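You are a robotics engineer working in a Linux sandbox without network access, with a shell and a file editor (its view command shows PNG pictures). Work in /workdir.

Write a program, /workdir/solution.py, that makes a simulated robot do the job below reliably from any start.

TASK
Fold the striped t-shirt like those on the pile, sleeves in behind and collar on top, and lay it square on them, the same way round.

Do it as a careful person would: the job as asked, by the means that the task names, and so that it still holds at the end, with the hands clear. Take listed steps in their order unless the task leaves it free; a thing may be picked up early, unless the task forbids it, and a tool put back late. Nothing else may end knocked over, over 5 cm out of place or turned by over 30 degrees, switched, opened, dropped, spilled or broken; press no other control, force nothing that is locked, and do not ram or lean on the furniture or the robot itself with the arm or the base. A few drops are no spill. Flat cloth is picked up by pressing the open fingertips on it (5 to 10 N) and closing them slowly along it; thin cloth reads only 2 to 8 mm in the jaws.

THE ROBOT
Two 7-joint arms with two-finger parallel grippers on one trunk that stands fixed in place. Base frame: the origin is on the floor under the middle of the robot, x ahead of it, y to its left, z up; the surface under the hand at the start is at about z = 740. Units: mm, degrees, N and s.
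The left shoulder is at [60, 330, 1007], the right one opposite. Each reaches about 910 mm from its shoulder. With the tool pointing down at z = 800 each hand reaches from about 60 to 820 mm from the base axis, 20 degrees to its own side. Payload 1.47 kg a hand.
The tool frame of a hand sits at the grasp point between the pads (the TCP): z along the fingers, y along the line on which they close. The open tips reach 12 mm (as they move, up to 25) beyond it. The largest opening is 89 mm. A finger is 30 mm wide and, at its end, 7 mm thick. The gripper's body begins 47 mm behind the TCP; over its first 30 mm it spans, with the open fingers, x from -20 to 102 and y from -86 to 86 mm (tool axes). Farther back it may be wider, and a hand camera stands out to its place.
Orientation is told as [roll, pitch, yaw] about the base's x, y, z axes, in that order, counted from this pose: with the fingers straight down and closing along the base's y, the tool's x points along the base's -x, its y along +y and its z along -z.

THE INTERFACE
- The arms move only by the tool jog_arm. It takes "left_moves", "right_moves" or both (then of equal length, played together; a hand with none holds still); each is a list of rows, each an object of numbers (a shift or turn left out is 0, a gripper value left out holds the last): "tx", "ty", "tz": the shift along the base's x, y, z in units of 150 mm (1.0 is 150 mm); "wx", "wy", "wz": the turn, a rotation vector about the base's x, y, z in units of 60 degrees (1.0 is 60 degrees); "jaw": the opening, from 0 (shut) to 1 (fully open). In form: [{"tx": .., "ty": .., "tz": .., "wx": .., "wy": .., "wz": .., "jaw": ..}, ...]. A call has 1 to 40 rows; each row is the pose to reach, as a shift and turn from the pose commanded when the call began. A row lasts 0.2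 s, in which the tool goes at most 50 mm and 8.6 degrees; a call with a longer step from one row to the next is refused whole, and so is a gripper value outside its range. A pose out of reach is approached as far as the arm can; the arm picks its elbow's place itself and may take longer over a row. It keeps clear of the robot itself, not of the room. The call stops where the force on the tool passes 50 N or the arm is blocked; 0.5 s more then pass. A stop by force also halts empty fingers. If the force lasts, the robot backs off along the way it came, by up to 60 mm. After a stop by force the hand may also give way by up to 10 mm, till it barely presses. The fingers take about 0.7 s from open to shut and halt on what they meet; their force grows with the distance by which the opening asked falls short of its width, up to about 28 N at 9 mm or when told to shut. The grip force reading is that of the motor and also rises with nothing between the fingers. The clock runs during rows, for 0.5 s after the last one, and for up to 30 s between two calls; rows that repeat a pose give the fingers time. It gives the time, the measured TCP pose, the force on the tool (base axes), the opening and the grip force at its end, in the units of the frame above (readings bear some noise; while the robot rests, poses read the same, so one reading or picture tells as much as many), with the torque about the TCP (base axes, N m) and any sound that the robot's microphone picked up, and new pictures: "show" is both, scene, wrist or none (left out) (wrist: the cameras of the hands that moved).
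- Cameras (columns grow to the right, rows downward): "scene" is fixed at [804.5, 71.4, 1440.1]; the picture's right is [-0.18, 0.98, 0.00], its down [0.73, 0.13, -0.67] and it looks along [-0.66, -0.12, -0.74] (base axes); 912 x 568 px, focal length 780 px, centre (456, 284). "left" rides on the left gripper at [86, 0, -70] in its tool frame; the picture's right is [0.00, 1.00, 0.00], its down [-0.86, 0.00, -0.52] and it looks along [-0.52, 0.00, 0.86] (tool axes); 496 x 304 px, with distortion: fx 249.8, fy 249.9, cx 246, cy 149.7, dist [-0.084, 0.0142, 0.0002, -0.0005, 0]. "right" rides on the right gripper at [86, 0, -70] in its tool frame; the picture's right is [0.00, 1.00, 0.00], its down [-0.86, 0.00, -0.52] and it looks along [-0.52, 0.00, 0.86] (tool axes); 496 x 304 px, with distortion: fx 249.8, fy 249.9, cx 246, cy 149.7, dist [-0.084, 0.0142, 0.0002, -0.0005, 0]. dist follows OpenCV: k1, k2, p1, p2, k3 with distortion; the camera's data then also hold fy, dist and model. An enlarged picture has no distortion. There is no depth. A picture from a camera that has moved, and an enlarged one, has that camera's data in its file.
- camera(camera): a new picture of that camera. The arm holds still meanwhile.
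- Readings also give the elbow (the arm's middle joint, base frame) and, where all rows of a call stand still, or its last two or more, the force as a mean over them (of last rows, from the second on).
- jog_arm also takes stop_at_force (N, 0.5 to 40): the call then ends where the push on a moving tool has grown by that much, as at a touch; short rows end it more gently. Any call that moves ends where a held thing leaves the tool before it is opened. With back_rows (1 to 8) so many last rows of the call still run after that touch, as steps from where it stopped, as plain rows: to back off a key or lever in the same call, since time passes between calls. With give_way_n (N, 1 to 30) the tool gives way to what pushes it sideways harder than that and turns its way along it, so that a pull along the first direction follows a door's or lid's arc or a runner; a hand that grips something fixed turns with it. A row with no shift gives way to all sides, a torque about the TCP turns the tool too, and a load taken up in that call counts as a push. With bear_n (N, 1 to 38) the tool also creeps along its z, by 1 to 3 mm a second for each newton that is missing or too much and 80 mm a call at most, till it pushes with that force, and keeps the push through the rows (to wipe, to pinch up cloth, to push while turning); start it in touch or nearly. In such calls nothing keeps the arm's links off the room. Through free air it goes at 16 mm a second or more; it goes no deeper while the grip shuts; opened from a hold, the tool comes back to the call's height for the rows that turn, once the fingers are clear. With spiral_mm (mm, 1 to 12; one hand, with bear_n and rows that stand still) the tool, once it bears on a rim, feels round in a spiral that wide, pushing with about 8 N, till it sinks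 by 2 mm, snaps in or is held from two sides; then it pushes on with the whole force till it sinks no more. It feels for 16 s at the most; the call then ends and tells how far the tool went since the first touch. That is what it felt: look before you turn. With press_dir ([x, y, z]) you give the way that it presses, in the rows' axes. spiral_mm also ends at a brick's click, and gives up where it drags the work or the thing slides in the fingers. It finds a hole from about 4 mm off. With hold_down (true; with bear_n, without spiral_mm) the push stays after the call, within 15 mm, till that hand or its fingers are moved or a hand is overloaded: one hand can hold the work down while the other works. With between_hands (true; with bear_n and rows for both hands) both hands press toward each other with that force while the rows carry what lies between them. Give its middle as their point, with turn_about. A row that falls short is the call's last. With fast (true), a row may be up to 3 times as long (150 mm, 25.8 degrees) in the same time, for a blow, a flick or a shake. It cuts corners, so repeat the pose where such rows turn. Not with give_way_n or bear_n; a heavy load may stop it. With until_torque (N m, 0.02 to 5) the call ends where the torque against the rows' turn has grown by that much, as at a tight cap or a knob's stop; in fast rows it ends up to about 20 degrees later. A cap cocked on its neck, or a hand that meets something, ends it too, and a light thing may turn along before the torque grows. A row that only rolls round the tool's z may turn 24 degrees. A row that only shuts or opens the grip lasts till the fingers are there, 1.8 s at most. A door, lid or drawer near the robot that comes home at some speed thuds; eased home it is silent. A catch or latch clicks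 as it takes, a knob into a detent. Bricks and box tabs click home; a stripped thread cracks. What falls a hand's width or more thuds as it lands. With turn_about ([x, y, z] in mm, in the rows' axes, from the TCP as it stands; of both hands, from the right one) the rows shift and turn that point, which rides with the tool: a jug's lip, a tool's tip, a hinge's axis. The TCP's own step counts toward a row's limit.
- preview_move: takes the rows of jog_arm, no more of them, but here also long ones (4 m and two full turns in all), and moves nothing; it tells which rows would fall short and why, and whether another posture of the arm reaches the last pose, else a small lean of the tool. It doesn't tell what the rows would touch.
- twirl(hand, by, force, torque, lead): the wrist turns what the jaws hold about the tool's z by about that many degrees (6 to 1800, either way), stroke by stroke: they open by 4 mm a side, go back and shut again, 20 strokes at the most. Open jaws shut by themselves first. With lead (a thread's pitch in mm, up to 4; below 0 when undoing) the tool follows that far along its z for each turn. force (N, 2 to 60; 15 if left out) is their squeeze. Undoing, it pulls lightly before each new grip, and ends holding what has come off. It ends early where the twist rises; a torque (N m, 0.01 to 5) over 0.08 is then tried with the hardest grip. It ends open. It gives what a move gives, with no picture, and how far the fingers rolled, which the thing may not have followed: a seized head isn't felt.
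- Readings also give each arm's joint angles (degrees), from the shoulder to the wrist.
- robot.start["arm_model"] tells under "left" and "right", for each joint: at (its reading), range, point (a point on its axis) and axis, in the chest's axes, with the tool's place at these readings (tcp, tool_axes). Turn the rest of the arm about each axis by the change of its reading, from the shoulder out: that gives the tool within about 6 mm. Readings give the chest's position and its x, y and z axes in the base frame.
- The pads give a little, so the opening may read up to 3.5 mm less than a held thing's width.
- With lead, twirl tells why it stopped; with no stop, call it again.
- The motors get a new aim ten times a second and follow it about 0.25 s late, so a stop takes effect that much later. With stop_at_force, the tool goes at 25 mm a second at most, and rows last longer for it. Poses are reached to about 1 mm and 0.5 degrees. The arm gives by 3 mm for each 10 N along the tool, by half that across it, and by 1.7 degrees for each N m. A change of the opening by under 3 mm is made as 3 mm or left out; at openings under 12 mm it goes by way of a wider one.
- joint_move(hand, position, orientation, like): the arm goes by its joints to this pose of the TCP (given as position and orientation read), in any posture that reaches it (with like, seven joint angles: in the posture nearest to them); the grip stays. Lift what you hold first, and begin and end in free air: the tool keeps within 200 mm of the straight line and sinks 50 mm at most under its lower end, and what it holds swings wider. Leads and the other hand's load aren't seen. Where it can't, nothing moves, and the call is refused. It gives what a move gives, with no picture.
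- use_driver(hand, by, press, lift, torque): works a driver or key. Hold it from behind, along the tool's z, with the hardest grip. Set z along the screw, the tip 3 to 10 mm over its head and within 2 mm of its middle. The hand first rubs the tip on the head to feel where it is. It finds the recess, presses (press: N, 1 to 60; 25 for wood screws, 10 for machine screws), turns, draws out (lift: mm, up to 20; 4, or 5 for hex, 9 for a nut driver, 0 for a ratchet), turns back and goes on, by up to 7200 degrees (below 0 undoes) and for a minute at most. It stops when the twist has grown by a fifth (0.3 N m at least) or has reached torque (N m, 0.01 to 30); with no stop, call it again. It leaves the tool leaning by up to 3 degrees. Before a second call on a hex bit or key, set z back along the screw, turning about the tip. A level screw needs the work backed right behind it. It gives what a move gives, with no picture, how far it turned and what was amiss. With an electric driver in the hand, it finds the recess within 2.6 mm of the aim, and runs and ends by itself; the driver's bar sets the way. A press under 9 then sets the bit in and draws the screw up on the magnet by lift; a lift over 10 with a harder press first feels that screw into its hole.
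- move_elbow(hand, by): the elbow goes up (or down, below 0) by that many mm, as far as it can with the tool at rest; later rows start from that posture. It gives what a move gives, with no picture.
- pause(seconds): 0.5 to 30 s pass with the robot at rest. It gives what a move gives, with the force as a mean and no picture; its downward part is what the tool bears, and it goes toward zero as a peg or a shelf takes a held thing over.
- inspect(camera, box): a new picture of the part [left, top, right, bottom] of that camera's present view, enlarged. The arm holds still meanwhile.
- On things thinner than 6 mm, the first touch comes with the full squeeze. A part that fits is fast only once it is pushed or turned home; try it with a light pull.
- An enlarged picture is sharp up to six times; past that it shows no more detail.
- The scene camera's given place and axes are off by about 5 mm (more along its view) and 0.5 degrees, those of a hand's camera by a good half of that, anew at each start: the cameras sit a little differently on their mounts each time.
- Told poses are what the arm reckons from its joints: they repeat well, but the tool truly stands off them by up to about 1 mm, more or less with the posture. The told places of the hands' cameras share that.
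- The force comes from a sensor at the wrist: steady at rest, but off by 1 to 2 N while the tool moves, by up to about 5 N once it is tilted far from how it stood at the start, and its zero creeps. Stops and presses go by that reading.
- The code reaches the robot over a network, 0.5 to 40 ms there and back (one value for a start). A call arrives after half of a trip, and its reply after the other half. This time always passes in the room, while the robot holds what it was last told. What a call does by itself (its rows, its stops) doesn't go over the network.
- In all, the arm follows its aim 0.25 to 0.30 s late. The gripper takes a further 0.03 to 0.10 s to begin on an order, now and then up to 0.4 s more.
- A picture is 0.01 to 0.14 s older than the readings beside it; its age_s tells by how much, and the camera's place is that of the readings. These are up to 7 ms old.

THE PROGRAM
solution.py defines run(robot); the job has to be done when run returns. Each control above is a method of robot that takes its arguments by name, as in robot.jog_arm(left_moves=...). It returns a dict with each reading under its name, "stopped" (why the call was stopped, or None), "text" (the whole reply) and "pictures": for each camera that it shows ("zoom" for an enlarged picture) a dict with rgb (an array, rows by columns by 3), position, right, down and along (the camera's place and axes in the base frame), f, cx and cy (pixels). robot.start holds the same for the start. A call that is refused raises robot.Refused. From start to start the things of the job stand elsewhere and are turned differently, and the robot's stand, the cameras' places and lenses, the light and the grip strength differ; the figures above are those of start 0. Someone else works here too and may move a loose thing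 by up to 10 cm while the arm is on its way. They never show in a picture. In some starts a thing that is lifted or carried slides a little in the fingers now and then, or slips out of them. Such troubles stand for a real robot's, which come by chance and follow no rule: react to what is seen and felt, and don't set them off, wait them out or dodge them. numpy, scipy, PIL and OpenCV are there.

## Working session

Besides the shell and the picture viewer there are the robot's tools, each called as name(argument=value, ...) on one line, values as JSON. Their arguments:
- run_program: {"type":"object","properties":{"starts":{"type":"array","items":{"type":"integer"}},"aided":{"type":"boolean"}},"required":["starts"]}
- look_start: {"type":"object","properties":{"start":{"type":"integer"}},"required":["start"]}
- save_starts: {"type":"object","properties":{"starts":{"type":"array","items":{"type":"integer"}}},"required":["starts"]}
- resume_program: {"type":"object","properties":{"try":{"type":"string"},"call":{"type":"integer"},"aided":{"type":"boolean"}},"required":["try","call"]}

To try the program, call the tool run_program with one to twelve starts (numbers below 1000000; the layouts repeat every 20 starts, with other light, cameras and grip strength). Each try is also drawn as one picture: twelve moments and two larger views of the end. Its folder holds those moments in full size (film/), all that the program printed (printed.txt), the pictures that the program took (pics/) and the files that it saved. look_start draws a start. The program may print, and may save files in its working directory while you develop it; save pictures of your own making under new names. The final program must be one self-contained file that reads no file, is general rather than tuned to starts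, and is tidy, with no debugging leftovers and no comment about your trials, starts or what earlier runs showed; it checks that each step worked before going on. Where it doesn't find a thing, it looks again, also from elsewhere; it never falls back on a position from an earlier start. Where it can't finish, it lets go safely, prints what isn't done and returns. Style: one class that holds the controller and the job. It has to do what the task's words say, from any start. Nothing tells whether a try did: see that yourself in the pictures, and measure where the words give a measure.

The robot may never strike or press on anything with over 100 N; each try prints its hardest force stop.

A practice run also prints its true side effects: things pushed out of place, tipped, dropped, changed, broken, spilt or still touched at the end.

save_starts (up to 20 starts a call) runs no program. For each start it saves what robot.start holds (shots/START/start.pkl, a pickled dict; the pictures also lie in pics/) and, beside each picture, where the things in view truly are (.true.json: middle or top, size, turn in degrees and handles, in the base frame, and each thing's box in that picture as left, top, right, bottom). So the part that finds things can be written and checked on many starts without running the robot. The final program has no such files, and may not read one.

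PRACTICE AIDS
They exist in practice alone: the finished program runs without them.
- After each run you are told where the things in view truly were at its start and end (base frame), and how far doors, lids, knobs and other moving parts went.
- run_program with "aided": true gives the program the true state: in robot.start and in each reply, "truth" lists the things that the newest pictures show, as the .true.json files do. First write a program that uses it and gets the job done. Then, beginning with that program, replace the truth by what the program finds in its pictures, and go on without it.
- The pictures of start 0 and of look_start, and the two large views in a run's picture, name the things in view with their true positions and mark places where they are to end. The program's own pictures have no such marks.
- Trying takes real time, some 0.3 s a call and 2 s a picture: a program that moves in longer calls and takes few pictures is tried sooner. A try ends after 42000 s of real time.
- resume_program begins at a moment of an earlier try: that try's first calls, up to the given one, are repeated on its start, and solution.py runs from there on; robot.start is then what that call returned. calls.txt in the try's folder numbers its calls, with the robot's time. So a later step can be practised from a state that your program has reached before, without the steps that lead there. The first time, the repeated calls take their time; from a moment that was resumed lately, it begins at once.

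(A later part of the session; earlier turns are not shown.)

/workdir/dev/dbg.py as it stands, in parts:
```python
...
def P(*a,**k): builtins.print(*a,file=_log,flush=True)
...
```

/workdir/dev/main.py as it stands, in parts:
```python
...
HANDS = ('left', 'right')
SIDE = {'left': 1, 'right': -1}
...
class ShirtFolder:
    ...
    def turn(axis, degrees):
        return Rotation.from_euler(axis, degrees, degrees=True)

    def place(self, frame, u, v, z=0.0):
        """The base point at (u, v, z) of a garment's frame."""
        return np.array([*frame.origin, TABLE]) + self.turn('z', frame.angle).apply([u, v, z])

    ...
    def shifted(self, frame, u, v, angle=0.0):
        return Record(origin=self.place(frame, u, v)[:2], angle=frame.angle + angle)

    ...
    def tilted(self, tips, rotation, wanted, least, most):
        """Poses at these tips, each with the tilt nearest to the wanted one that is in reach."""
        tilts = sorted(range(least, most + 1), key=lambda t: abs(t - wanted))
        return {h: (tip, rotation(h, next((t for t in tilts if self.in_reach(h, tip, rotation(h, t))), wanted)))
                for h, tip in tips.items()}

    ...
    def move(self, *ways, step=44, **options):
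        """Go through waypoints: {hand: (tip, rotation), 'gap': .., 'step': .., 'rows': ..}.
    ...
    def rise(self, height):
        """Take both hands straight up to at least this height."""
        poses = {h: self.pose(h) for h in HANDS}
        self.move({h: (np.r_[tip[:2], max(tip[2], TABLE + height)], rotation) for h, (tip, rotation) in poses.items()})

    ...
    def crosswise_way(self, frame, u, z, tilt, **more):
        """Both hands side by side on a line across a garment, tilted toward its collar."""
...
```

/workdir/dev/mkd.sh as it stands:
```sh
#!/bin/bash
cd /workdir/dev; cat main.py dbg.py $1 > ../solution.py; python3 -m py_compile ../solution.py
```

```bash
cd /workdir/dev; cp main.py main_v1.py; cat > dry1.py <<'EOF'

R0=np.diag([-1.,1.,-1.])
def fk(M,q):
    R=np.eye(3); t=np.zeros(3); pts=[]
    for i in range(7):
        p=np.array(M['point'][i]); pts.append(R@p+t+[0,0,1007])
        Ri=Rotation.from_rotvec(np.radians(q[i]-M['at'][i])*np.array(M['axis'][i])).as_matrix()
        t=t+R@(p-Ri@p); R=R@Ri
    return pts
def swivel(M,h,q):
    pts=fk(M,q); n=pts[4]-pts[1]; n/=np.linalg.norm(n); e=pts[3]-pts[1]; e-=n*(e@n); up=np.array([0,0,1.])-n*n[2]; up/=np.linalg.norm(up); out=np.cross(up,n)*(1 if h=='left' else -1)
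    return np.degrees(np.arctan2(e@out,e@up))
LAY=[[[280.0, -22.0, 6.0], [414.0, -357.0, -14.0]],[[362.0, -64.0, 3.0], [512.0, -404.0, -19.0]],[[321.0, -2.0, 10.0], [350.0, -336.0, 0.0]],[[295.0, 32.0, 10.0], [538.0, -367.0, -26.0]],[[270.0, 25.0, 15.0], [397.0, -356.0, -5.0]],[[290.0, 30.0, -2.0], [434.0, -376.0, 12.0]],[[286.0, -6.0, 6.0], [404.0, -352.0, -12.0]],[[339.0, -2.0, -7.0], [420.0, -390.0, 2.0]],[[288.0, 138.0, -5.0], [370.0, -228.0, -32.0]],[[275.0, 10.0, -1.0], [411.0, -368.0, -2.0]],[[266.0, 135.0, 10.0], [512.0, -229.0, 5.0]],[[270.0, 38.0, 2.0], [453.0, -364.0, 0.0]],[[306.0, 13.0, 9.0], [517.0, -367.0, -7.0]],[[338.0, -8.0, 7.0], [437.0, -376.0, 0.0]],[[272.0, 4.0, 13.0], [366.0, -347.0, -35.0]],[[306.0, 62.0, 6.0], [433.0, -292.0, 11.0]],[[316.0, -10.0, 7.0], [379.0, -311.0, -25.0]],[[294.0, -6.0, 9.0], [482.0, -309.0, -18.0]],[[270.0, 30.0, 7.0], [444.0, -358.0, -3.0]],[[288.0, -28.0, -3.0], [354.0, -413.0, 10.0]]]
def which(robot):
    t=[t for t in robot.start['truth'] if t['name'].startswith('folded')][0]['centre']
    s=[t for t in robot.start['truth'] if t['name']=='striped t-shirt'][0]['own_corners']; hem=(np.array(s[0])+s[1])/2
    return int(np.argmin([np.hypot(l[1][0]-t[0],l[1][1]-t[1])+np.hypot(l[0][0]-hem[0],l[0][1]-hem[1]) for l in LAY]))
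class Dry(ShirtFolder):
    def log(self,tag,ok=True):
        l=self.reply; M=self.robot.start['arm_model']
        note=[x for x in l['text'].split('\n') if not x.startswith(('t:','left_','right_','chest','left joints','right joints','pictures'))]
        P('%-6s t=%5.1f %s'%(tag,l['t'],'ok  ' if ok else 'FAIL'),' | '.join('%s sw%4.0f %s'%(np.round(l[h+'_position']).astype(int).tolist(),swivel(M[h],h,l[h+'_joint angles']),np.round(l[h+'_joint angles']).astype(int).tolist()) for h in HANDS),*note)
    def jm(self,hand,pos,yaw,like):
        try: self.reply=self.robot.joint_move(hand=hand,position=pos,orientation=[0,0,yaw],like=like); self.log('jm'+hand[0])
        except self.robot.Refused as e: P('refused',hand,e)
    def go(self,tag,*ways,**k):
        for i,w in enumerate(ways): self.log('%s%d'%(tag,i),self.move(w,**k))
    def side(self,frame,side,far,near):
        hands=HANDS[::side]; half=73
        for h,like in zip(hands,(far,near)): self.jm(h,[430,SIDE[h]*200,1000],0,like)
        grips={hands[0]:(298,half),hands[1]:(22,half)}
        def rotation(_,tilt): return self.turn('z',frame.angle)*self.turn('x',-side*tilt)
        def way(inward,z,tilt,**more):
            tips={h:self.place(frame,u,side*(v-inward),max(z,32)) for h,(u,v) in grips.items()}
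            return {**self.tilted(tips,rotation,tilt,-10,45),**more}
        top=149
        self.go('s',way(0,170,0,gap=40),way(0,32,0),way(85,top,0),way(130,top+2,10),way(8,13,33),way(-22,25,33),way(-42,80,25),way(-42,170,0))
    def cross(self,strip,l,r):
        self.jm('left',[430,180,1000],90,l); self.jm('right',[430,-180,1000],90,r)
        middle=170; hang=150; top=45+10
        def way(u,z,tilt,**more): return self.crosswise_way(self.pile,25+u,top+z,tilt,**more)
        self.go('c',self.crosswise_way(strip,middle,190,0,gap=50),self.crosswise_way(strip,middle,35,0),self.crosswise_way(strip,middle+12,top+hang+20,10),way(hang-5,hang+20,20),way(.44*hang,.63*hang-10,15),way(0,16,8),way(-18,62,6),way(10,140,0))
        self.go('b',{h:(np.array([430,SIDE[h]*180,975.]),self.turn('z',90)) for h in HANDS})
    def run(self):
        i=which(self.robot); P('layout',i); s,p=LAY[i]
        frame=Record(origin=np.array(s[:2]),angle=s[2]); self.pile=self.shifted(Record(origin=np.array(p[:2]),angle=p[2]),-87,0); self.pile.width=159
        self.rise(200); first=-1 if s[1]>100 else 1
        A45=[-70,38,105,115,-36,81,-132]; A70=[-62,60,112,115,-52,95,-120]; B0=[19,-16,0,128,0,68,-161]; A20=[-90,20,115,120,-18,70,-148]
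        for far,near in ((A45,A20),(A70,A45)):
            P('far',far,'near',near)
            self.side(frame,first,far,near); self.side(self.shifted(frame,0,first*10),-first,far,near)
        self.cross(frame,A45[:6]+[-42],B0[:6]+[109])
def run(robot): Dry(robot).run()
EOF
./mkd.sh dry1.py
```

```text
(no output)
```

run_program(starts=[101,103,108,110,114,116,102,119], aided=true)

```text
start 101: the program ran to its end; ended at 102 s after 52 calls; force stops 0; side effects: none; picture: runs/017_start101/film.png
truly, at the start (base frame, mm): striped t-shirt middle [544.0, -54.0, 742.0], its own corners (two of the hem, then the upper outer ends) [[354.0, 71.0, 742.0], [369.0, -198.0, 744.0], [642.0, -258.0, 743.0], [620.0, 160.0, 743.0]], the middle of its top edge [704.0, -45.0, 742.0], 100% lying open; folded striped t-shirt middle [512.0, -404.0, 770.0], turned -109.0 degrees; folded striped t-shirt middle [520.0, -410.0, 750.0], turned -111.0 degrees
truly, at the end (base frame, mm): striped t-shirt middle [544.0, -54.0, 742.0], its own corners (two of the hem, then the upper outer ends) [[354.0, 71.0, 742.0], [369.0, -198.0, 744.0], [642.0, -258.0, 743.0], [620.0, 160.0, 743.0]], the middle of its top edge [704.0, -45.0, 742.0], 100% lying open; folded striped t-shirt middle [512.0, -404.0, 770.0], turned -109.0 degrees; folded striped t-shirt middle [520.0, -410.0, 750.0], turned -111.0 degrees

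start 103: the program ran to its end; ended at 100 s after 52 calls; force stops 0; side effects: none; picture: runs/017_start103/film.png
truly, at the start (base frame, mm): striped t-shirt middle [474.0, 64.0, 742.0], its own corners (two of the hem, then the upper outer ends) [[272.0, 165.0, 742.0], [318.0, -100.0, 744.0], [597.0, -127.0, 743.0], [525.0, 285.0, 743.0]], the middle of its top edge [633.0, 92.0, 742.0], 100% lying open; folded striped t-shirt middle [538.0, -367.0, 770.0], turned -116.0 degrees; folded striped t-shirt middle [546.0, -370.0, 750.0], turned -119.0 degrees
truly, at the end (base frame, mm): striped t-shirt middle [474.0, 64.0, 742.0], its own corners (two of the hem, then the upper outer ends) [[272.0, 165.0, 742.0], [318.0, -100.0, 744.0], [597.0, -127.0, 743.0], [525.0, 285.0, 743.0]], the middle of its top edge [633.0, 92.0, 742.0], 100% lying open; folded striped t-shirt middle [538.0, -367.0, 770.0], turned -116.0 degrees; folded striped t-shirt middle [546.0, -370.0, 750.0], turned -119.0 degrees

start 108: the program ran to its end; ended at 106 s after 52 calls; force stops 0; side effects: none; picture: runs/017_start108/film.png
truly, at the start (base frame, mm): striped t-shirt middle [470.0, 123.0, 742.0], its own corners (two of the hem, then the upper outer ends) [[300.0, 272.0, 742.0], [277.0, 4.0, 744.0], [539.0, -93.0, 743.0], [575.0, 323.0, 743.0]], the middle of its top edge [630.0, 109.0, 742.0], 100% lying open; folded striped t-shirt middle [370.0, -228.0, 770.0], turned -122.0 degrees; folded striped t-shirt middle [378.0, -228.0, 750.0], turned -125.0 degrees
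truly, at the end (base frame, mm): striped t-shirt middle [470.0, 123.0, 742.0], its own corners (two of the hem, then the upper outer ends) [[300.0, 272.0, 742.0], [277.0, 4.0, 744.0], [539.0, -93.0, 743.0], [575.0, 323.0, 743.0]], the middle of its top edge [630.0, 109.0, 742.0], 100% lying open; folded striped t-shirt middle [370.0, -228.0, 770.0], turned -122.0 degrees; folded striped t-shirt middle [378.0, -228.0, 750.0], turned -125.0 degrees

start 110: the program ran to its end; ended at 108 s after 52 calls; force stops 0; side effects: none; picture: runs/017_start110/film.png
truly, at the start (base frame, mm): striped t-shirt middle [445.0, 166.0, 742.0], its own corners (two of the hem, then the upper outer ends) [[243.0, 268.0, 742.0], [289.0, 2.0, 744.0], [567.0, -26.0, 743.0], [497.0, 386.0, 743.0]], the middle of its top edge [604.0, 193.0, 742.0], 100% lying open; folded striped t-shirt middle [512.0, -229.0, 770.0], turned -85.0 degrees; folded striped t-shirt middle [521.0, -222.0, 750.0], turned -87.0 degrees
truly, at the end (base frame, mm): striped t-shirt middle [445.0, 166.0, 742.0], its own corners (two of the hem, then the upper outer ends) [[243.0, 268.0, 742.0], [289.0, 2.0, 744.0], [567.0, -26.0, 743.0], [497.0, 386.0, 743.0]], the middle of its top edge [604.0, 193.0, 742.0], 100% lying open; folded striped t-shirt middle [512.0, -229.0, 770.0], turned -85.0 degrees; folded striped t-shirt middle [521.0, -222.0, 750.0], turned -87.0 degrees

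start 114: the program ran to its end; ended at 103 s after 52 calls; force stops 0; side effects: none; picture: runs/017_start114/film.png
truly, at the start (base frame, mm): striped t-shirt middle [448.0, 45.0, 742.0], its own corners (two of the hem, then the upper outer ends) [[241.0, 135.0, 742.0], [302.0, -127.0, 744.0], [581.0, -139.0, 743.0], [486.0, 268.0, 743.0]], the middle of its top edge [605.0, 82.0, 742.0], 100% lying open; folded striped t-shirt middle [366.0, -347.0, 770.0], turned -125.0 degrees; folded striped t-shirt middle [374.0, -346.0, 750.0], turned -127.0 degrees
truly, at the end (base frame, mm): striped t-shirt middle [448.0, 45.0, 742.0], its own corners (two of the hem, then the upper outer ends) [[241.0, 135.0, 742.0], [302.0, -127.0, 744.0], [581.0, -139.0, 743.0], [486.0, 268.0, 743.0]], the middle of its top edge [605.0, 82.0, 742.0], 100% lying open; folded striped t-shirt middle [366.0, -347.0, 770.0], turned -125.0 degrees; folded striped t-shirt middle [374.0, -346.0, 750.0], turned -127.0 degrees

start 116: the program ran to its end; ended at 107 s after 52 calls; force stops 0; side effects: none; picture: runs/017_start116/film.png
truly, at the start (base frame, mm): striped t-shirt middle [496.0, 13.0, 742.0], its own corners (two of the hem, then the upper outer ends) [[299.0, 123.0, 742.0], [333.0, -144.0, 744.0], [610.0, -184.0, 743.0], [557.0, 231.0, 743.0]], the middle of its top edge [656.0, 33.0, 742.0], 100% lying open; folded striped t-shirt middle [379.0, -311.0, 770.0], turned -115.0 degrees; folded striped t-shirt middle [387.0, -314.0, 750.0], turned -118.0 degrees
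truly, at the end (base frame, mm): striped t-shirt middle [496.0, 13.0, 742.0], its own corners (two of the hem, then the upper outer ends) [[299.0, 123.0, 742.0], [333.0, -144.0, 744.0], [610.0, -184.0, 743.0], [557.0, 231.0, 743.0]], the middle of its top edge [656.0, 33.0, 742.0], 100% lying open; folded striped t-shirt middle [379.0, -311.0, 770.0], turned -115.0 degrees; folded striped t-shirt middle [387.0, -314.0, 750.0], turned -118.0 degrees

start 102: the program ran to its end; ended at 102 s after 52 calls; force stops 0; side effects: none; picture: runs/017_start102/film.png
truly, at the start (base frame, mm): striped t-shirt middle [500.0, 29.0, 742.0], its own corners (two of the hem, then the upper outer ends) [[298.0, 131.0, 742.0], [344.0, -134.0, 744.0], [622.0, -162.0, 743.0], [552.0, 250.0, 743.0]], the middle of its top edge [659.0, 56.0, 742.0], 100% lying open; folded striped t-shirt middle [350.0, -336.0, 770.0], turned -90.0 degrees; folded striped t-shirt middle [358.0, -333.0, 750.0], turned -92.0 degrees
truly, at the end (base frame, mm): striped t-shirt middle [500.0, 29.0, 742.0], its own corners (two of the hem, then the upper outer ends) [[298.0, 131.0, 742.0], [344.0, -134.0, 744.0], [622.0, -162.0, 743.0], [552.0, 250.0, 743.0]], the middle of its top edge [659.0, 56.0, 742.0], 100% lying open; folded striped t-shirt middle [350.0, -336.0, 770.0], turned -90.0 degrees; folded striped t-shirt middle [358.0, -333.0, 750.0], turned -92.0 degrees

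start 119: the program ran to its end; ended at 106 s after 52 calls; force stops 0; side effects: none; picture: runs/017_start119/film.png
truly, at the start (base frame, mm): striped t-shirt middle [470.0, -37.0, 742.0], its own corners (two of the hem, then the upper outer ends) [[295.0, 107.0, 742.0], [281.0, -162.0, 744.0], [547.0, -250.0, 743.0], [568.0, 167.0, 743.0]], the middle of its top edge [630.0, -45.0, 742.0], 100% lying open; folded striped t-shirt middle [354.0, -413.0, 770.0], turned -80.0 degrees; folded striped t-shirt middle [363.0, -402.0, 750.0], turned -82.0 degrees
truly, at the end (base frame, mm): striped t-shirt middle [470.0, -37.0, 742.0], its own corners (two of the hem, then the upper outer ends) [[295.0, 107.0, 742.0], [281.0, -162.0, 744.0], [547.0, -250.0, 743.0], [568.0, 167.0, 743.0]], the middle of its top edge [630.0, -45.0, 742.0], 100% lying open; folded striped t-shirt middle [354.0, -413.0, 770.0], turned -80.0 degrees; folded striped t-shirt middle [363.0, -402.0, 750.0], turned -82.0 degrees
```

```bash
cd /workdir/runs; cut -c1-260 017_start103/log.txt; grep -H "FAIL\|refused" 017_*/log.txt | cut -c1-330
```

```text
layout 3
far [-70, 38, 105, 115, -36, 81, -132] near [-90, 20, 115, 120, -18, 70, -148]
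jml    t=  4.1 ok   [430, 201, 1000] sw  49 [-82, 44, 119, 125, -38, 82, -128] | [550, -254, 1006] sw  36 [-66, 31, 91, 104, -31, 78, -148]
jmr    t=  5.5 ok   [430, 200, 1000] sw  48 [-81, 44, 119, 125, -38, 82, -128] | [430, -200, 1000] sw  34 [-94, 33, 124, 127, -27, 75, -137]
s0     t=  8.4 ok   [576, 155, 934] sw  42 [-41, 40, 77, 100, -42, 73, -124] | [305, 108, 935] sw -11 [-70, -13, 127, 113, 12, 60, -138]
s1     t= 10.5 ok   [576, 156, 798] sw  43 [-34, 49, 63, 107, -52, 59, -119] | [302, 108, 797] sw -19 [-77, -28, 137, 120, 28, 43, -148]
s2     t= 12.0 ok   [590, 72, 914] sw  44 [-22, 46, 68, 89, -44, 75, -118] | [319, 24, 914] sw   5 [-64, 5, 119, 129, -5, 54, -132]
s3     t= 13.1 ok   [598, 32, 915] sw  48 [-23, 49, 70, 90, -43, 66, -118] | [326, -16, 916] sw   5 [-64, 5, 119, 127, -13, 63, -129]
s4     t= 15.4 ok   [575, 163, 792] sw  59 [-58, 65, 71, 120, -51, 35, -134] | [304, 112, 792] sw -32 [-80, -51, 138, 87, 12, 80, -133]
s5     t= 16.1 ok   [569, 189, 794] sw  60 [-63, 66, 72, 122, -50, 36, -137] | [297, 142, 793] sw -33 [-82, -55, 139, 78, 13, 85, -132]
s6     t= 17.9 ok   [567, 208, 842] sw  56 [-65, 58, 78, 120, -46, 46, -135] | [294, 162, 842] sw -29 [-82, -47, 139, 81, 14, 82, -133]
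s7     t= 20.1 ok   [568, 198, 935] sw  43 [-50, 40, 81, 104, -42, 74, -127] | [297, 149, 936] sw -15 [-73, -20, 132, 105, 16, 63, -137]
jmr    t= 22.2 ok   [568, 197, 935] sw  43 [-50, 40, 81, 104, -42, 73, -127] | [430, -200, 1000] sw  48 [-81, 44, 119, 125, -38, 82, -128]
jml    t= 23.8 ok   [430, 200, 1000] sw  33 [-93, 32, 124, 127, -27, 75, -137] | [430, -200, 1000] sw  48 [-81, 44, 119, 125, -38, 82, -128]
s0     t= 26.5 ok   [328, -26, 934] sw   4 [-71, 4, 125, 125, -4, 57, -114] | [600, 21, 936] sw  48 [-2, 53, 63, 68, -46, 84, -136]
s1     t= 28.6 ok   [327, -27, 798] sw -13 [-80, -17, 134, 133, 21, 37, -132] | [599, 22, 796] sw  49 [-3, 62, 58, 77, -53, 69, -131]
s2     t= 30.1 ok   [313, 58, 914] sw  19 [-82, 23, 132, 141, -20, 56, -107] | [585, 106, 914] sw  50 [15, 61, 58, 51, -48, 87, -133]
s3     t= 31.8 ok   [305, 97, 916] sw  19 [-82, 23, 132, 139, -22, 68, -106] | [578, 146, 915] sw  53 [13, 62, 62, 54, -45, 78, -132]
s4     t= 34.0 ok   [329, -32, 792] sw -26 [-87, -42, 139, 99, 12, 78, -122] | [600, 16, 794] sw  65 [-26, 74, 70, 92, -45, 48, -145]
s5     t= 34.8 ok   [334, -60, 793] sw -27 [-90, -46, 141, 91, 13, 82, -122] | [604, -11, 794] sw  65 [-30, 74, 71, 93, -45, 49, -147]
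s6     t= 35.7 ok   [336, -79, 842] sw -24 [-88, -38, 140, 94, 12, 79, -122] | [609, -33, 842] sw  60 [-30, 65, 72, 92, -44, 57, -144]
s7     t= 37.8 ok   [335, -68, 935] sw  -6 [-77, -7, 130, 117, 6, 59, -119] | [608, -21, 934] sw  49 [-10, 52, 67, 74, -47, 83, -137]
far [-62, 60, 112, 115, -52, 95, -120] near [-70, 38, 105, 115, -36, 81, -132]
jml    t= 39.9 ok   [430, 200, 1000] sw  71 [-69, 61, 118, 123, -51, 95, -117] | [608, -21, 934] sw  49 [-10, 52, 67, 74, -47, 83, -137]
jmr    t= 42.8 ok   [430, 200, 1000] sw  71 [-69, 61, 118, 123, -51, 95, -117] | [430, -200, 1000] sw  49 [-82, 44, 119, 125, -38, 82, -128]
s0     t= 44.9 ok   [576, 156, 934] sw  65 [-42, 59, 91, 98, -59, 87, -115] | [304, 108, 935] sw  24 [-5, 23, 74, 112, -25, 64, -111]
s1     t= 46.2 ok   [575, 154, 798] sw  66 [-41, 68, 80, 105, -70, 75, -111] | [303, 107, 797] sw  29 [8, 35, 57, 119, -40, 48, -101]
s2     t= 47.6 ok   [592, 74, 914] sw  66 [-26, 62, 85, 88, -62, 87, -111] | [319, 25, 913] sw  18 [-41, 17, 99, 128, -20, 56, -120]
s3     t= 48.7 ok   [597, 31, 916] sw  69 [-26, 65, 86, 88, -61, 78, -110] | [326, -17, 916] sw  15 [-43, 14, 100, 126, -23, 66, -120]
s4     t= 50.4 ok   [574, 163, 792] sw  83 [-63, 86, 82, 117, -73, 52, -123] | [303, 114, 793] sw  35 [37, 52, 46, 84, -45, 94, -97]
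s5     t= 51.9 ok   [570, 189, 792] sw  83 [-67, 86, 82, 119, -71, 53, -127] | [298, 143, 793] sw  36 [42, 57, 45, 75, -45, 97, -98]
s6     t= 53.6 ok   [567, 208, 844] sw  79 [-67, 78, 89, 118, -66, 62, -124] | [295, 160, 843] sw  36 [38, 50, 49, 79, -43, 93, -99]
s7     t= 55.8 ok   [568, 198, 934] sw  65 [-51, 58, 93, 103, -58, 86, -118] | [297, 149, 935] sw  30 [6, 30, 69, 104, -31, 67, -105]
jmr    t= 58.0 ok   [568, 198, 934] sw  65 [-51, 58, 93, 103, -58, 86, -118] | [430, -200, 1000] sw  71 [-69, 61, 118, 123, -51, 94, -117]
jml    t= 60.1 ok   [431, 200, 1000] sw  48 [-82, 44, 119, 125, -38, 81, -128] | [430, -200, 1000] sw  70 [-69, 61, 118, 123, -51, 94, -117]
s0     t= 62.0 ok   [327, -27, 935] sw  14 [-44, 13, 101, 124, -15, 59, -105] | [600, 21, 935] sw  66 [-5, 63, 79, 66, -61, 92, -131]
s1     t= 63.5 ok   [327, -26, 797] sw  20 [-6, 24, 59, 132, -32, 40, -93] | [599, 22, 796] sw  66 [-8, 72, 73, 76, -68, 78, -127]
s2     t= 65.2 ok   [313, 58, 914] sw  27 [-72, 28, 123, 141, -28, 59, -101] | [584, 107, 915] sw  67 [12, 68, 76, 51, -64, 93, -130]
s3     t= 66.1 ok   [306, 98, 916] sw  26 [-73, 28, 124, 139, -28, 70, -101] | [578, 144, 916] sw  71 [11, 70, 78, 52, -61, 86, -128]
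s4     t= 68.2 ok   [329, -32, 794] sw -32 [-82, -46, 132, 99, 17, 79, -127] | [600, 18, 792] sw  83 [-29, 87, 82, 90, -63, 58, -138]
s5     t= 69.8 ok   [334, -61, 792] sw -33 [-85, -50, 134, 90, 18, 83, -126] | [605, -13, 793] sw  84 [-33, 88, 83, 91, -63, 60, -140]
s6     t= 71.5 ok   [336, -78, 842] sw -31 [-82, -42, 131, 94, 19, 80, -126] | [609, -32, 843] sw  79 [-32, 79, 85, 91, -61, 67, -137]
s7     t= 73.6 ok   [335, -69, 935] sw  -9 [-66, -10, 118, 117, 10, 59, -122] | [607, -21, 935] sw  66 [-13, 62, 82, 73, -61, 91, -132]
jml    t= 76.0 ok   [430, 180, 1000] sw  47 [-79, 42, 118, 124, -37, 80, -36] | [607, -20, 935] sw  66 [-13, 62, 82, 73, -61, 91, -132]
jmr    t= 82.2 ok   [430, 179, 1000] sw  46 [-78, 42, 118, 124, -37, 80, -36] | [430, -180, 1000] sw  -1 [17, -15, 4, 127, 1, 68, 111]
c0     t= 84.3 ok   [451, 123, 953] sw  51 [-76, 48, 107, 133, -38, 55, -27] | [473, 3, 954] sw   2 [24, 8, 11, 112, 15, 54, 106]
c1     t= 86.5 ok   [452, 123, 799] sw  42 [-59, 44, 76, 140, -54, 30, -23] | [473, 2, 799] sw   4 [24, 22, 12, 120, 17, 32, 100]
c2     t= 88.2 ok   [459, 124, 988] sw  48 [-83, 46, 116, 136, -43, 51, -25] | [480, 4, 989] sw   0 [25, 2, 10, 117, 12, 47, 107]
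c3     t= 91.2 ok   [627, -338, 983] sw  53 [33, 74, 55, 35, -65, 36, -57] | [570, -449, 981] sw  10 [38, -12, -49, 148, 16, -10, 77]
c4     t= 92.7 ok   [559, -311, 899] sw  56 [30, 73, 60, 42, -52, 56, -56] | [508, -419, 902] sw   7 [23, -11, -36, 148, 12, 18, 88]
c5     t= 94.6 ok   [506, -283, 833] sw  59 [23, 74, 64, 55, -51, 60, -50] | [453, -392, 835] sw   5 [26, -7, -39, 152, 21, 24, 84]
c6     t= 96.3 ok   [491, -276, 881] sw  59 [21, 69, 66, 57, -48, 64, -49] | [437, -385, 881] sw  10 [18, -18, -32, 152, 6, 34, 97]
c7     t= 97.3 ok   [515, -285, 958] sw  59 [30, 67, 64, 39, -46, 73, -54] | [461, -396, 959] sw  14 [17, -24, -30, 143, 1, 44, 102]
b0     t=100.0 ok   [429, 178, 1001] sw  50 [-76, 44, 117, 124, -39, 82, -34] | [430, -180, 1000] sw   2 [29, -14, -7, 126, -2, 68, 114]
017_start108/log.txt:refused left it found no way there; nothing moved
017_start110/log.txt:s4     t= 37.1 FAIL [549, 254, 794] sw  65 [-75, 69, 75, 125, -52, 42, -142] | [279, 186, 813] sw -32 [-84, -56, 141, 68, 15, 88, -129] right hand out of reach, approached as far as the arm can: row 4 (row 4: the arm would meet the other arm; short by 30.0 mm and 4.0 degrees)
017_start110/log.txt:s5     t= 39.5 FAIL [542, 285, 793] sw  65 [-80, 69, 76, 126, -51, 44, -146] | [275, 212, 803] sw  -7 [-102, -57, 172, 58, -6, 91, -117] right hand out of reach, approached as far as the arm can: row 2 (row 2: the arm would meet the other arm; short by 24.0 mm and 1.0 degrees)
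```

```bash
cd /workdir/runs; grep -B3 -A3 refused 017_start108/log.txt | cut -c1-260; echo; sed -n 14,24p 017_start110/log.txt | cut -c1-200;  sed -n 35,45p 017_start110/log.txt | cut -c1-200; for s in 102 114 116 119 101; do echo $s; tail -8 017_start$s/log.txt | cut -c1-200; done
```

```text
s5     t= 77.8 ok   [593, 210, 794] sw  88 [-62, 90, 86, 106, -64, 67, -148] | [318, 230, 796] sw  43 [52, 72, 46, 41, -46, 102, -94]
s6     t= 78.8 ok   [595, 228, 842] sw  84 [-61, 83, 91, 105, -63, 73, -144] | [320, 248, 843] sw  44 [53, 69, 47, 37, -45, 103, -96]
s7     t= 81.0 ok   [594, 216, 936] sw  70 [-49, 62, 94, 97, -62, 90, -136] | [319, 242, 936] sw  43 [28, 48, 61, 75, -42, 80, -88]
refused left it found no way there; nothing moved
jmr    t= 85.7 ok   [594, 216, 936] sw  70 [-48, 62, 94, 97, -62, 90, -136] | [430, -179, 999] sw  -1 [18, -14, 4, 127, 1, 68, 111]
c0     t= 89.4 ok   [463, 185, 953] sw  63 [-79, 58, 106, 129, -41, 67, -47] | [452, 62, 955] sw   3 [28, 10, 15, 111, 10, 49, 131]
c1     t= 90.8 ok   [462, 184, 799] sw  59 [-71, 60, 81, 136, -58, 48, -45] | [452, 63, 799] sw   6 [29, 24, 14, 119, 10, 26, 128]

jmr    t= 26.0 ok   [429, 199, 1001] sw  48 [-81, 44, 119, 125, -38, 82, -127] | [430, -200, 1000] sw  30 [-97, 30, 126, 127, -25, 73, -139]
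s0     t= 28.8 ok   [549, 249, 935] sw  45 [-64, 41, 89, 112, -43, 73, -130] | [276, 202, 934] sw -19 [-78, -27, 138, 93, 20, 67, -135]
s1     t= 30.9 ok   [548, 250, 797] sw  45 [-54, 48, 71, 118, -56, 58, -123] | [277, 201, 798] sw -21 [-81, -38, 144, 102, 28, 50, -140]
s2     t= 33.1 ok   [564, 166, 912] sw  45 [-45, 43, 79, 105, -45, 72, -122] | [291, 118, 915] sw -11 [-71, -14, 130, 114, 13, 57, -137]
s3     t= 34.9 ok   [570, 124, 916] sw  49 [-46, 47, 82, 106, -44, 64, -121] | [299, 77, 916] sw -11 [-71, -14, 130, 113, 4, 66, -133]
s4     t= 37.1 FAIL [549, 254, 794] sw  65 [-75, 69, 75, 125, -52, 42, -142] | [279, 186, 813] sw -32 [-84, -56, 141, 68, 15, 88, -129] right hand out of reach, approached as far as the arm can: row 4
s5     t= 39.5 FAIL [542, 285, 793] sw  65 [-80, 69, 76, 126, -51, 44, -146] | [275, 212, 803] sw  -7 [-102, -57, 172, 58, -6, 91, -117] right hand out of reach, approached as far as the arm can: row 
s6     t= 40.5 ok   [539, 301, 843] sw  61 [-82, 61, 84, 125, -47, 52, -143] | [268, 250, 843] sw -17 [-98, -61, 161, 45, 5, 96, -121]
s7     t= 42.6 ok   [541, 290, 935] sw  45 [-72, 41, 92, 114, -43, 73, -134] | [269, 243, 935] sw -18 [-85, -33, 147, 83, 19, 70, -131]
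far [-62, 60, 112, 115, -52, 95, -120] near [-70, 38, 105, 115, -36, 81, -132]
jmr    t= 46.0 ok   [541, 290, 935] sw  45 [-72, 41, 92, 114, -43, 73, -134] | [430, -200, 1000] sw  70 [-69, 61, 118, 123, -51, 95, -117]
jmr    t= 66.8 ok   [430, 199, 1000] sw  71 [-69, 61, 118, 123, -51, 95, -117] | [430, -201, 1000] sw  55 [-77, 49, 118, 125, -42, 85, -124]
s0     t= 69.4 ok   [548, 249, 935] sw  69 [-61, 61, 99, 109, -60, 88, -120] | [277, 202, 935] sw  37 [19, 39, 66, 92, -37, 73, -99]
s1     t= 71.6 ok   [548, 249, 797] sw  69 [-59, 69, 84, 117, -74, 76, -116] | [278, 200, 797] sw  40 [21, 49, 57, 100, -48, 59, -94]
s2     t= 73.8 ok   [564, 167, 914] sw  68 [-46, 62, 93, 103, -62, 86, -113] | [290, 118, 915] sw  32 [-4, 31, 77, 113, -34, 64, -103]
s3     t= 74.7 ok   [570, 124, 916] sw  72 [-46, 66, 94, 104, -62, 79, -112] | [298, 77, 916] sw  29 [-3, 28, 75, 111, -33, 75, -105]
s4     t= 76.9 ok   [548, 254, 793] sw  88 [-79, 90, 84, 123, -72, 60, -132] | [277, 206, 793] sw  40 [56, 69, 43, 48, -48, 107, -101]
s5     t= 77.8 ok   [542, 284, 793] sw  88 [-83, 90, 85, 123, -70, 61, -136] | [272, 234, 795] sw  41 [59, 71, 44, 42, -48, 105, -103]
s6     t= 79.6 ok   [539, 301, 843] sw  84 [-82, 83, 92, 123, -66, 69, -132] | [266, 252, 842] sw  41 [59, 67, 45, 41, -46, 105, -104]
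s7     t= 81.8 ok   [541, 292, 934] sw  69 [-68, 62, 100, 112, -60, 88, -124] | [269, 242, 934] sw  42 [28, 46, 64, 82, -41, 78, -97]
jml    t= 85.0 ok   [430, 180, 1000] sw  46 [-79, 42, 118, 124, -37, 80, -36] | [269, 242, 934] sw  42 [28, 46, 64, 82, -41, 78, -97]
jmr    t= 89.9 ok   [430, 180, 1000] sw  46 [-79, 42, 118, 124, -37, 80, -36] | [431, -180, 1000] sw  -1 [18, -15, 4, 127, 1, 68, 111]
102
c1     t= 89.3 ok   [477, 89, 798] sw  42 [-48, 45, 71, 133, -52, 30, -22] | [500, -31, 799] sw   3 [23, 23, 7, 119, 20, 35, 94]
c2     t= 90.8 ok   [486, 90, 989] sw  44 [-72, 40, 108, 129, -41, 49, -25] | [506, -31, 988] sw   0 [24, 2, 6, 116, 14, 49, 101]
c3     t= 93.3 ok   [424, -275, 987] sw  36 [20, 42, 58, 83, -54, 53, -5] | [424, -396, 988] sw  16 [4, -34, -23, 148, 10, 49, 65]
c4     t= 94.5 ok   [350, -273, 902] sw  34 [21, 42, 56, 97, -59, 44, 8] | [348, -395, 903] sw  18 [-2, -40, -24, 164, 6, 46, 62]
c5     t= 95.6 ok   [284, -274, 835] sw  35 [24, 46, 53, 102, -60, 37, 16] | [284, -396, 835] sw  17 [-9, -40, -26, 174, 2, 44, 59]
c6     t= 96.7 ok   [268, -274, 880] sw  37 [20, 43, 61, 103, -54, 42, 13] | [268, -396, 881] sw  21 [-12, -51, -22, 170, -1, 60, 63]
c7     t= 98.5 ok   [299, -275, 958] sw  41 [15, 43, 68, 93, -42, 53, 1] | [296, -396, 959] sw  16 [-8, -43, -17, 153, 3, 74, 69]
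b0     t=102.0 ok   [429, 179, 1001] sw  54 [-74, 48, 117, 124, -42, 85, -32] | [430, -179, 1000] sw  -5 [4, -15, 16, 127, 4, 68, 109]
114
c1     t= 89.5 ok   [424, 103, 798] sw  38 [-57, 39, 76, 144, -54, 24, -15] | [451, -17, 799] sw   3 [25, 18, 10, 126, 21, 32, 94]
c2     t= 91.2 ok   [430, 105, 988] sw  45 [-85, 45, 121, 140, -44, 50, -17] | [459, -15, 989] sw  -1 [25, -4, 9, 122, 15, 48, 102]
c3     t= 95.0 ok   [464, -339, 987] sw  54 [32, 62, 62, 48, -47, 62, -57] | [393, -438, 987] sw  14 [-7, -44, -15, 158, -1, 42, 103]
c4     t= 96.2 ok   [400, -295, 902] sw  50 [17, 57, 64, 81, -49, 49, -45] | [330, -395, 904] sw  14 [-10, -55, -13, 175, 0, 41, 104]
c5     t= 97.4 ok   [352, -262, 835] sw  53 [17, 63, 64, 81, -40, 59, -46] | [282, -361, 836] sw  15 [-6, -44, -19, 177, 3, 45, 103]
c6     t= 98.3 ok   [338, -250, 879] sw  51 [13, 57, 67, 86, -38, 59, -44] | [267, -350, 880] sw  16 [-9, -61, -14, 176, 3, 60, 108]
c7     t= 99.3 ok   [359, -266, 958] sw  54 [17, 55, 70, 74, -36, 69, -46] | [289, -367, 960] sw  19 [-7, -58, -14, 162, 3, 70, 109]
b0     t=102.8 ok   [430, 179, 1001] sw  47 [-78, 42, 118, 124, -37, 81, -36] | [429, -181, 1000] sw  -3 [12, -15, 10, 127, 2, 68, 110]
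116
c1     t= 92.6 ok   [477, 72, 798] sw  42 [-45, 46, 70, 131, -50, 31, -25] | [492, -50, 799] sw   2 [22, 20, 7, 123, 22, 33, 94]
c2     t= 94.3 ok   [485, 73, 988] sw  43 [-68, 40, 106, 127, -41, 49, -27] | [500, -48, 990] sw  -0 [24, -1, 6, 119, 14, 48, 103]
c3     t= 97.5 ok   [474, -285, 987] sw  49 [17, 53, 64, 71, -49, 54, -42] | [421, -397, 987] sw  12 [-1, -38, -14, 154, 4, 41, 96]
c4     t= 99.4 ok   [403, -255, 902] sw  46 [8, 52, 65, 93, -53, 44, -31] | [352, -364, 902] sw  11 [-3, -48, -12, 172, 4, 37, 98]
c5     t=100.7 ok   [348, -228, 835] sw  48 [7, 56, 65, 99, -47, 45, -30] | [296, -338, 835] sw  12 [-1, -44, -16, 178, 5, 40, 98]
c6     t=102.4 ok   [331, -221, 880] sw  49 [4, 52, 71, 102, -45, 49, -29] | [281, -331, 881] sw  14 [-3, -59, -12, 176, 4, 56, 102]
c7     t=103.3 ok   [358, -233, 959] sw  51 [6, 50, 74, 88, -38, 62, -34] | [306, -344, 959] sw  15 [-2, -52, -12, 160, 5, 68, 104]
b0     t=106.6 ok   [429, 180, 999] sw  50 [-76, 44, 117, 124, -39, 82, -34] | [430, -181, 1000] sw  -3 [12, -15, 9, 127, 2, 68, 110]
119
c1     t= 93.1 ok   [461, 25, 799] sw  44 [-37, 48, 69, 127, -48, 34, -32] | [455, -97, 799] sw   1 [21, 11, 7, 137, 26, 27, 97]
c2     t= 94.7 ok   [469, 25, 989] sw  43 [-59, 39, 103, 124, -38, 49, -33] | [461, -98, 989] sw  -2 [20, -13, 7, 132, 14, 45, 110]
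c3     t= 97.4 ok   [418, -338, 986] sw  37 [40, 51, 48, 60, -57, 63, 4] | [439, -459, 988] sw  17 [11, -24, -38, 137, 11, 56, 47]
c4     t= 98.6 ok   [342, -352, 902] sw  37 [40, 52, 49, 72, -60, 55, 16] | [362, -473, 902] sw  20 [5, -28, -42, 152, 4, 50, 42]
c5     t=100.0 ok   [278, -363, 834] sw  38 [42, 57, 48, 76, -60, 49, 23] | [300, -483, 834] sw  17 [0, -24, -44, 159, -1, 46, 39]
c6     t=101.0 ok   [263, -366, 881] sw  41 [41, 55, 53, 75, -57, 54, 21] | [283, -486, 881] sw  22 [-6, -33, -39, 156, -6, 58, 44]
c7     t=102.9 ok   [291, -361, 959] sw  45 [37, 53, 58, 68, -48, 61, 12] | [312, -482, 959] sw  19 [-2, -30, -32, 141, -4, 75, 52]
b0     t=106.1 ok   [430, 180, 1000] sw  55 [-73, 48, 116, 123, -42, 85, -32] | [430, -180, 1000] sw  -3 [10, -15, 11, 127, 3, 68, 110]
101
c1     t= 87.7 ok   [528, 8, 798] sw  46 [-28, 53, 64, 113, -48, 38, -29] | [536, -114, 799] sw   1 [17, 22, 4, 120, 22, 36, 90]
c2     t= 90.0 ok   [538, 8, 987] sw  41 [-42, 38, 87, 110, -38, 50, -32] | [543, -115, 988] sw   0 [18, 1, 2, 117, 15, 49, 97]
c3     t= 92.5 ok   [592, -368, 980] sw  48 [38, 72, 50, 36, -76, 36, -38] | [553, -482, 980] sw  23 [52, -24, -64, 147, 41, -9, 39]
c4     t= 94.6 ok   [530, -343, 903] sw  55 [35, 73, 58, 40, -58, 55, -43] | [488, -458, 902] sw   7 [13, -12, -33, 148, 24, 23, 65]
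c5     t= 95.9 ok   [470, -324, 834] sw  59 [29, 74, 63, 52, -55, 59, -37] | [431, -440, 835] sw   4 [12, -7, -33, 150, 23, 30, 67]
c6     t= 96.8 ok   [455, -318, 880] sw  59 [28, 70, 64, 53, -52, 64, -37] | [414, -433, 881] sw   9 [6, -17, -29, 150, 10, 40, 78]
c7     t= 98.6 ok   [477, -327, 958] sw  58 [35, 67, 64, 40, -51, 70, -42] | [439, -443, 959] sw  13 [6, -24, -28, 143, 6, 48, 83]
b0     t=101.5 ok   [430, 179, 1000] sw  53 [-75, 47, 117, 124, -41, 84, -33] | [430, -180, 1000] sw  -1 [18, -14, 4, 127, 1, 68, 111]
```

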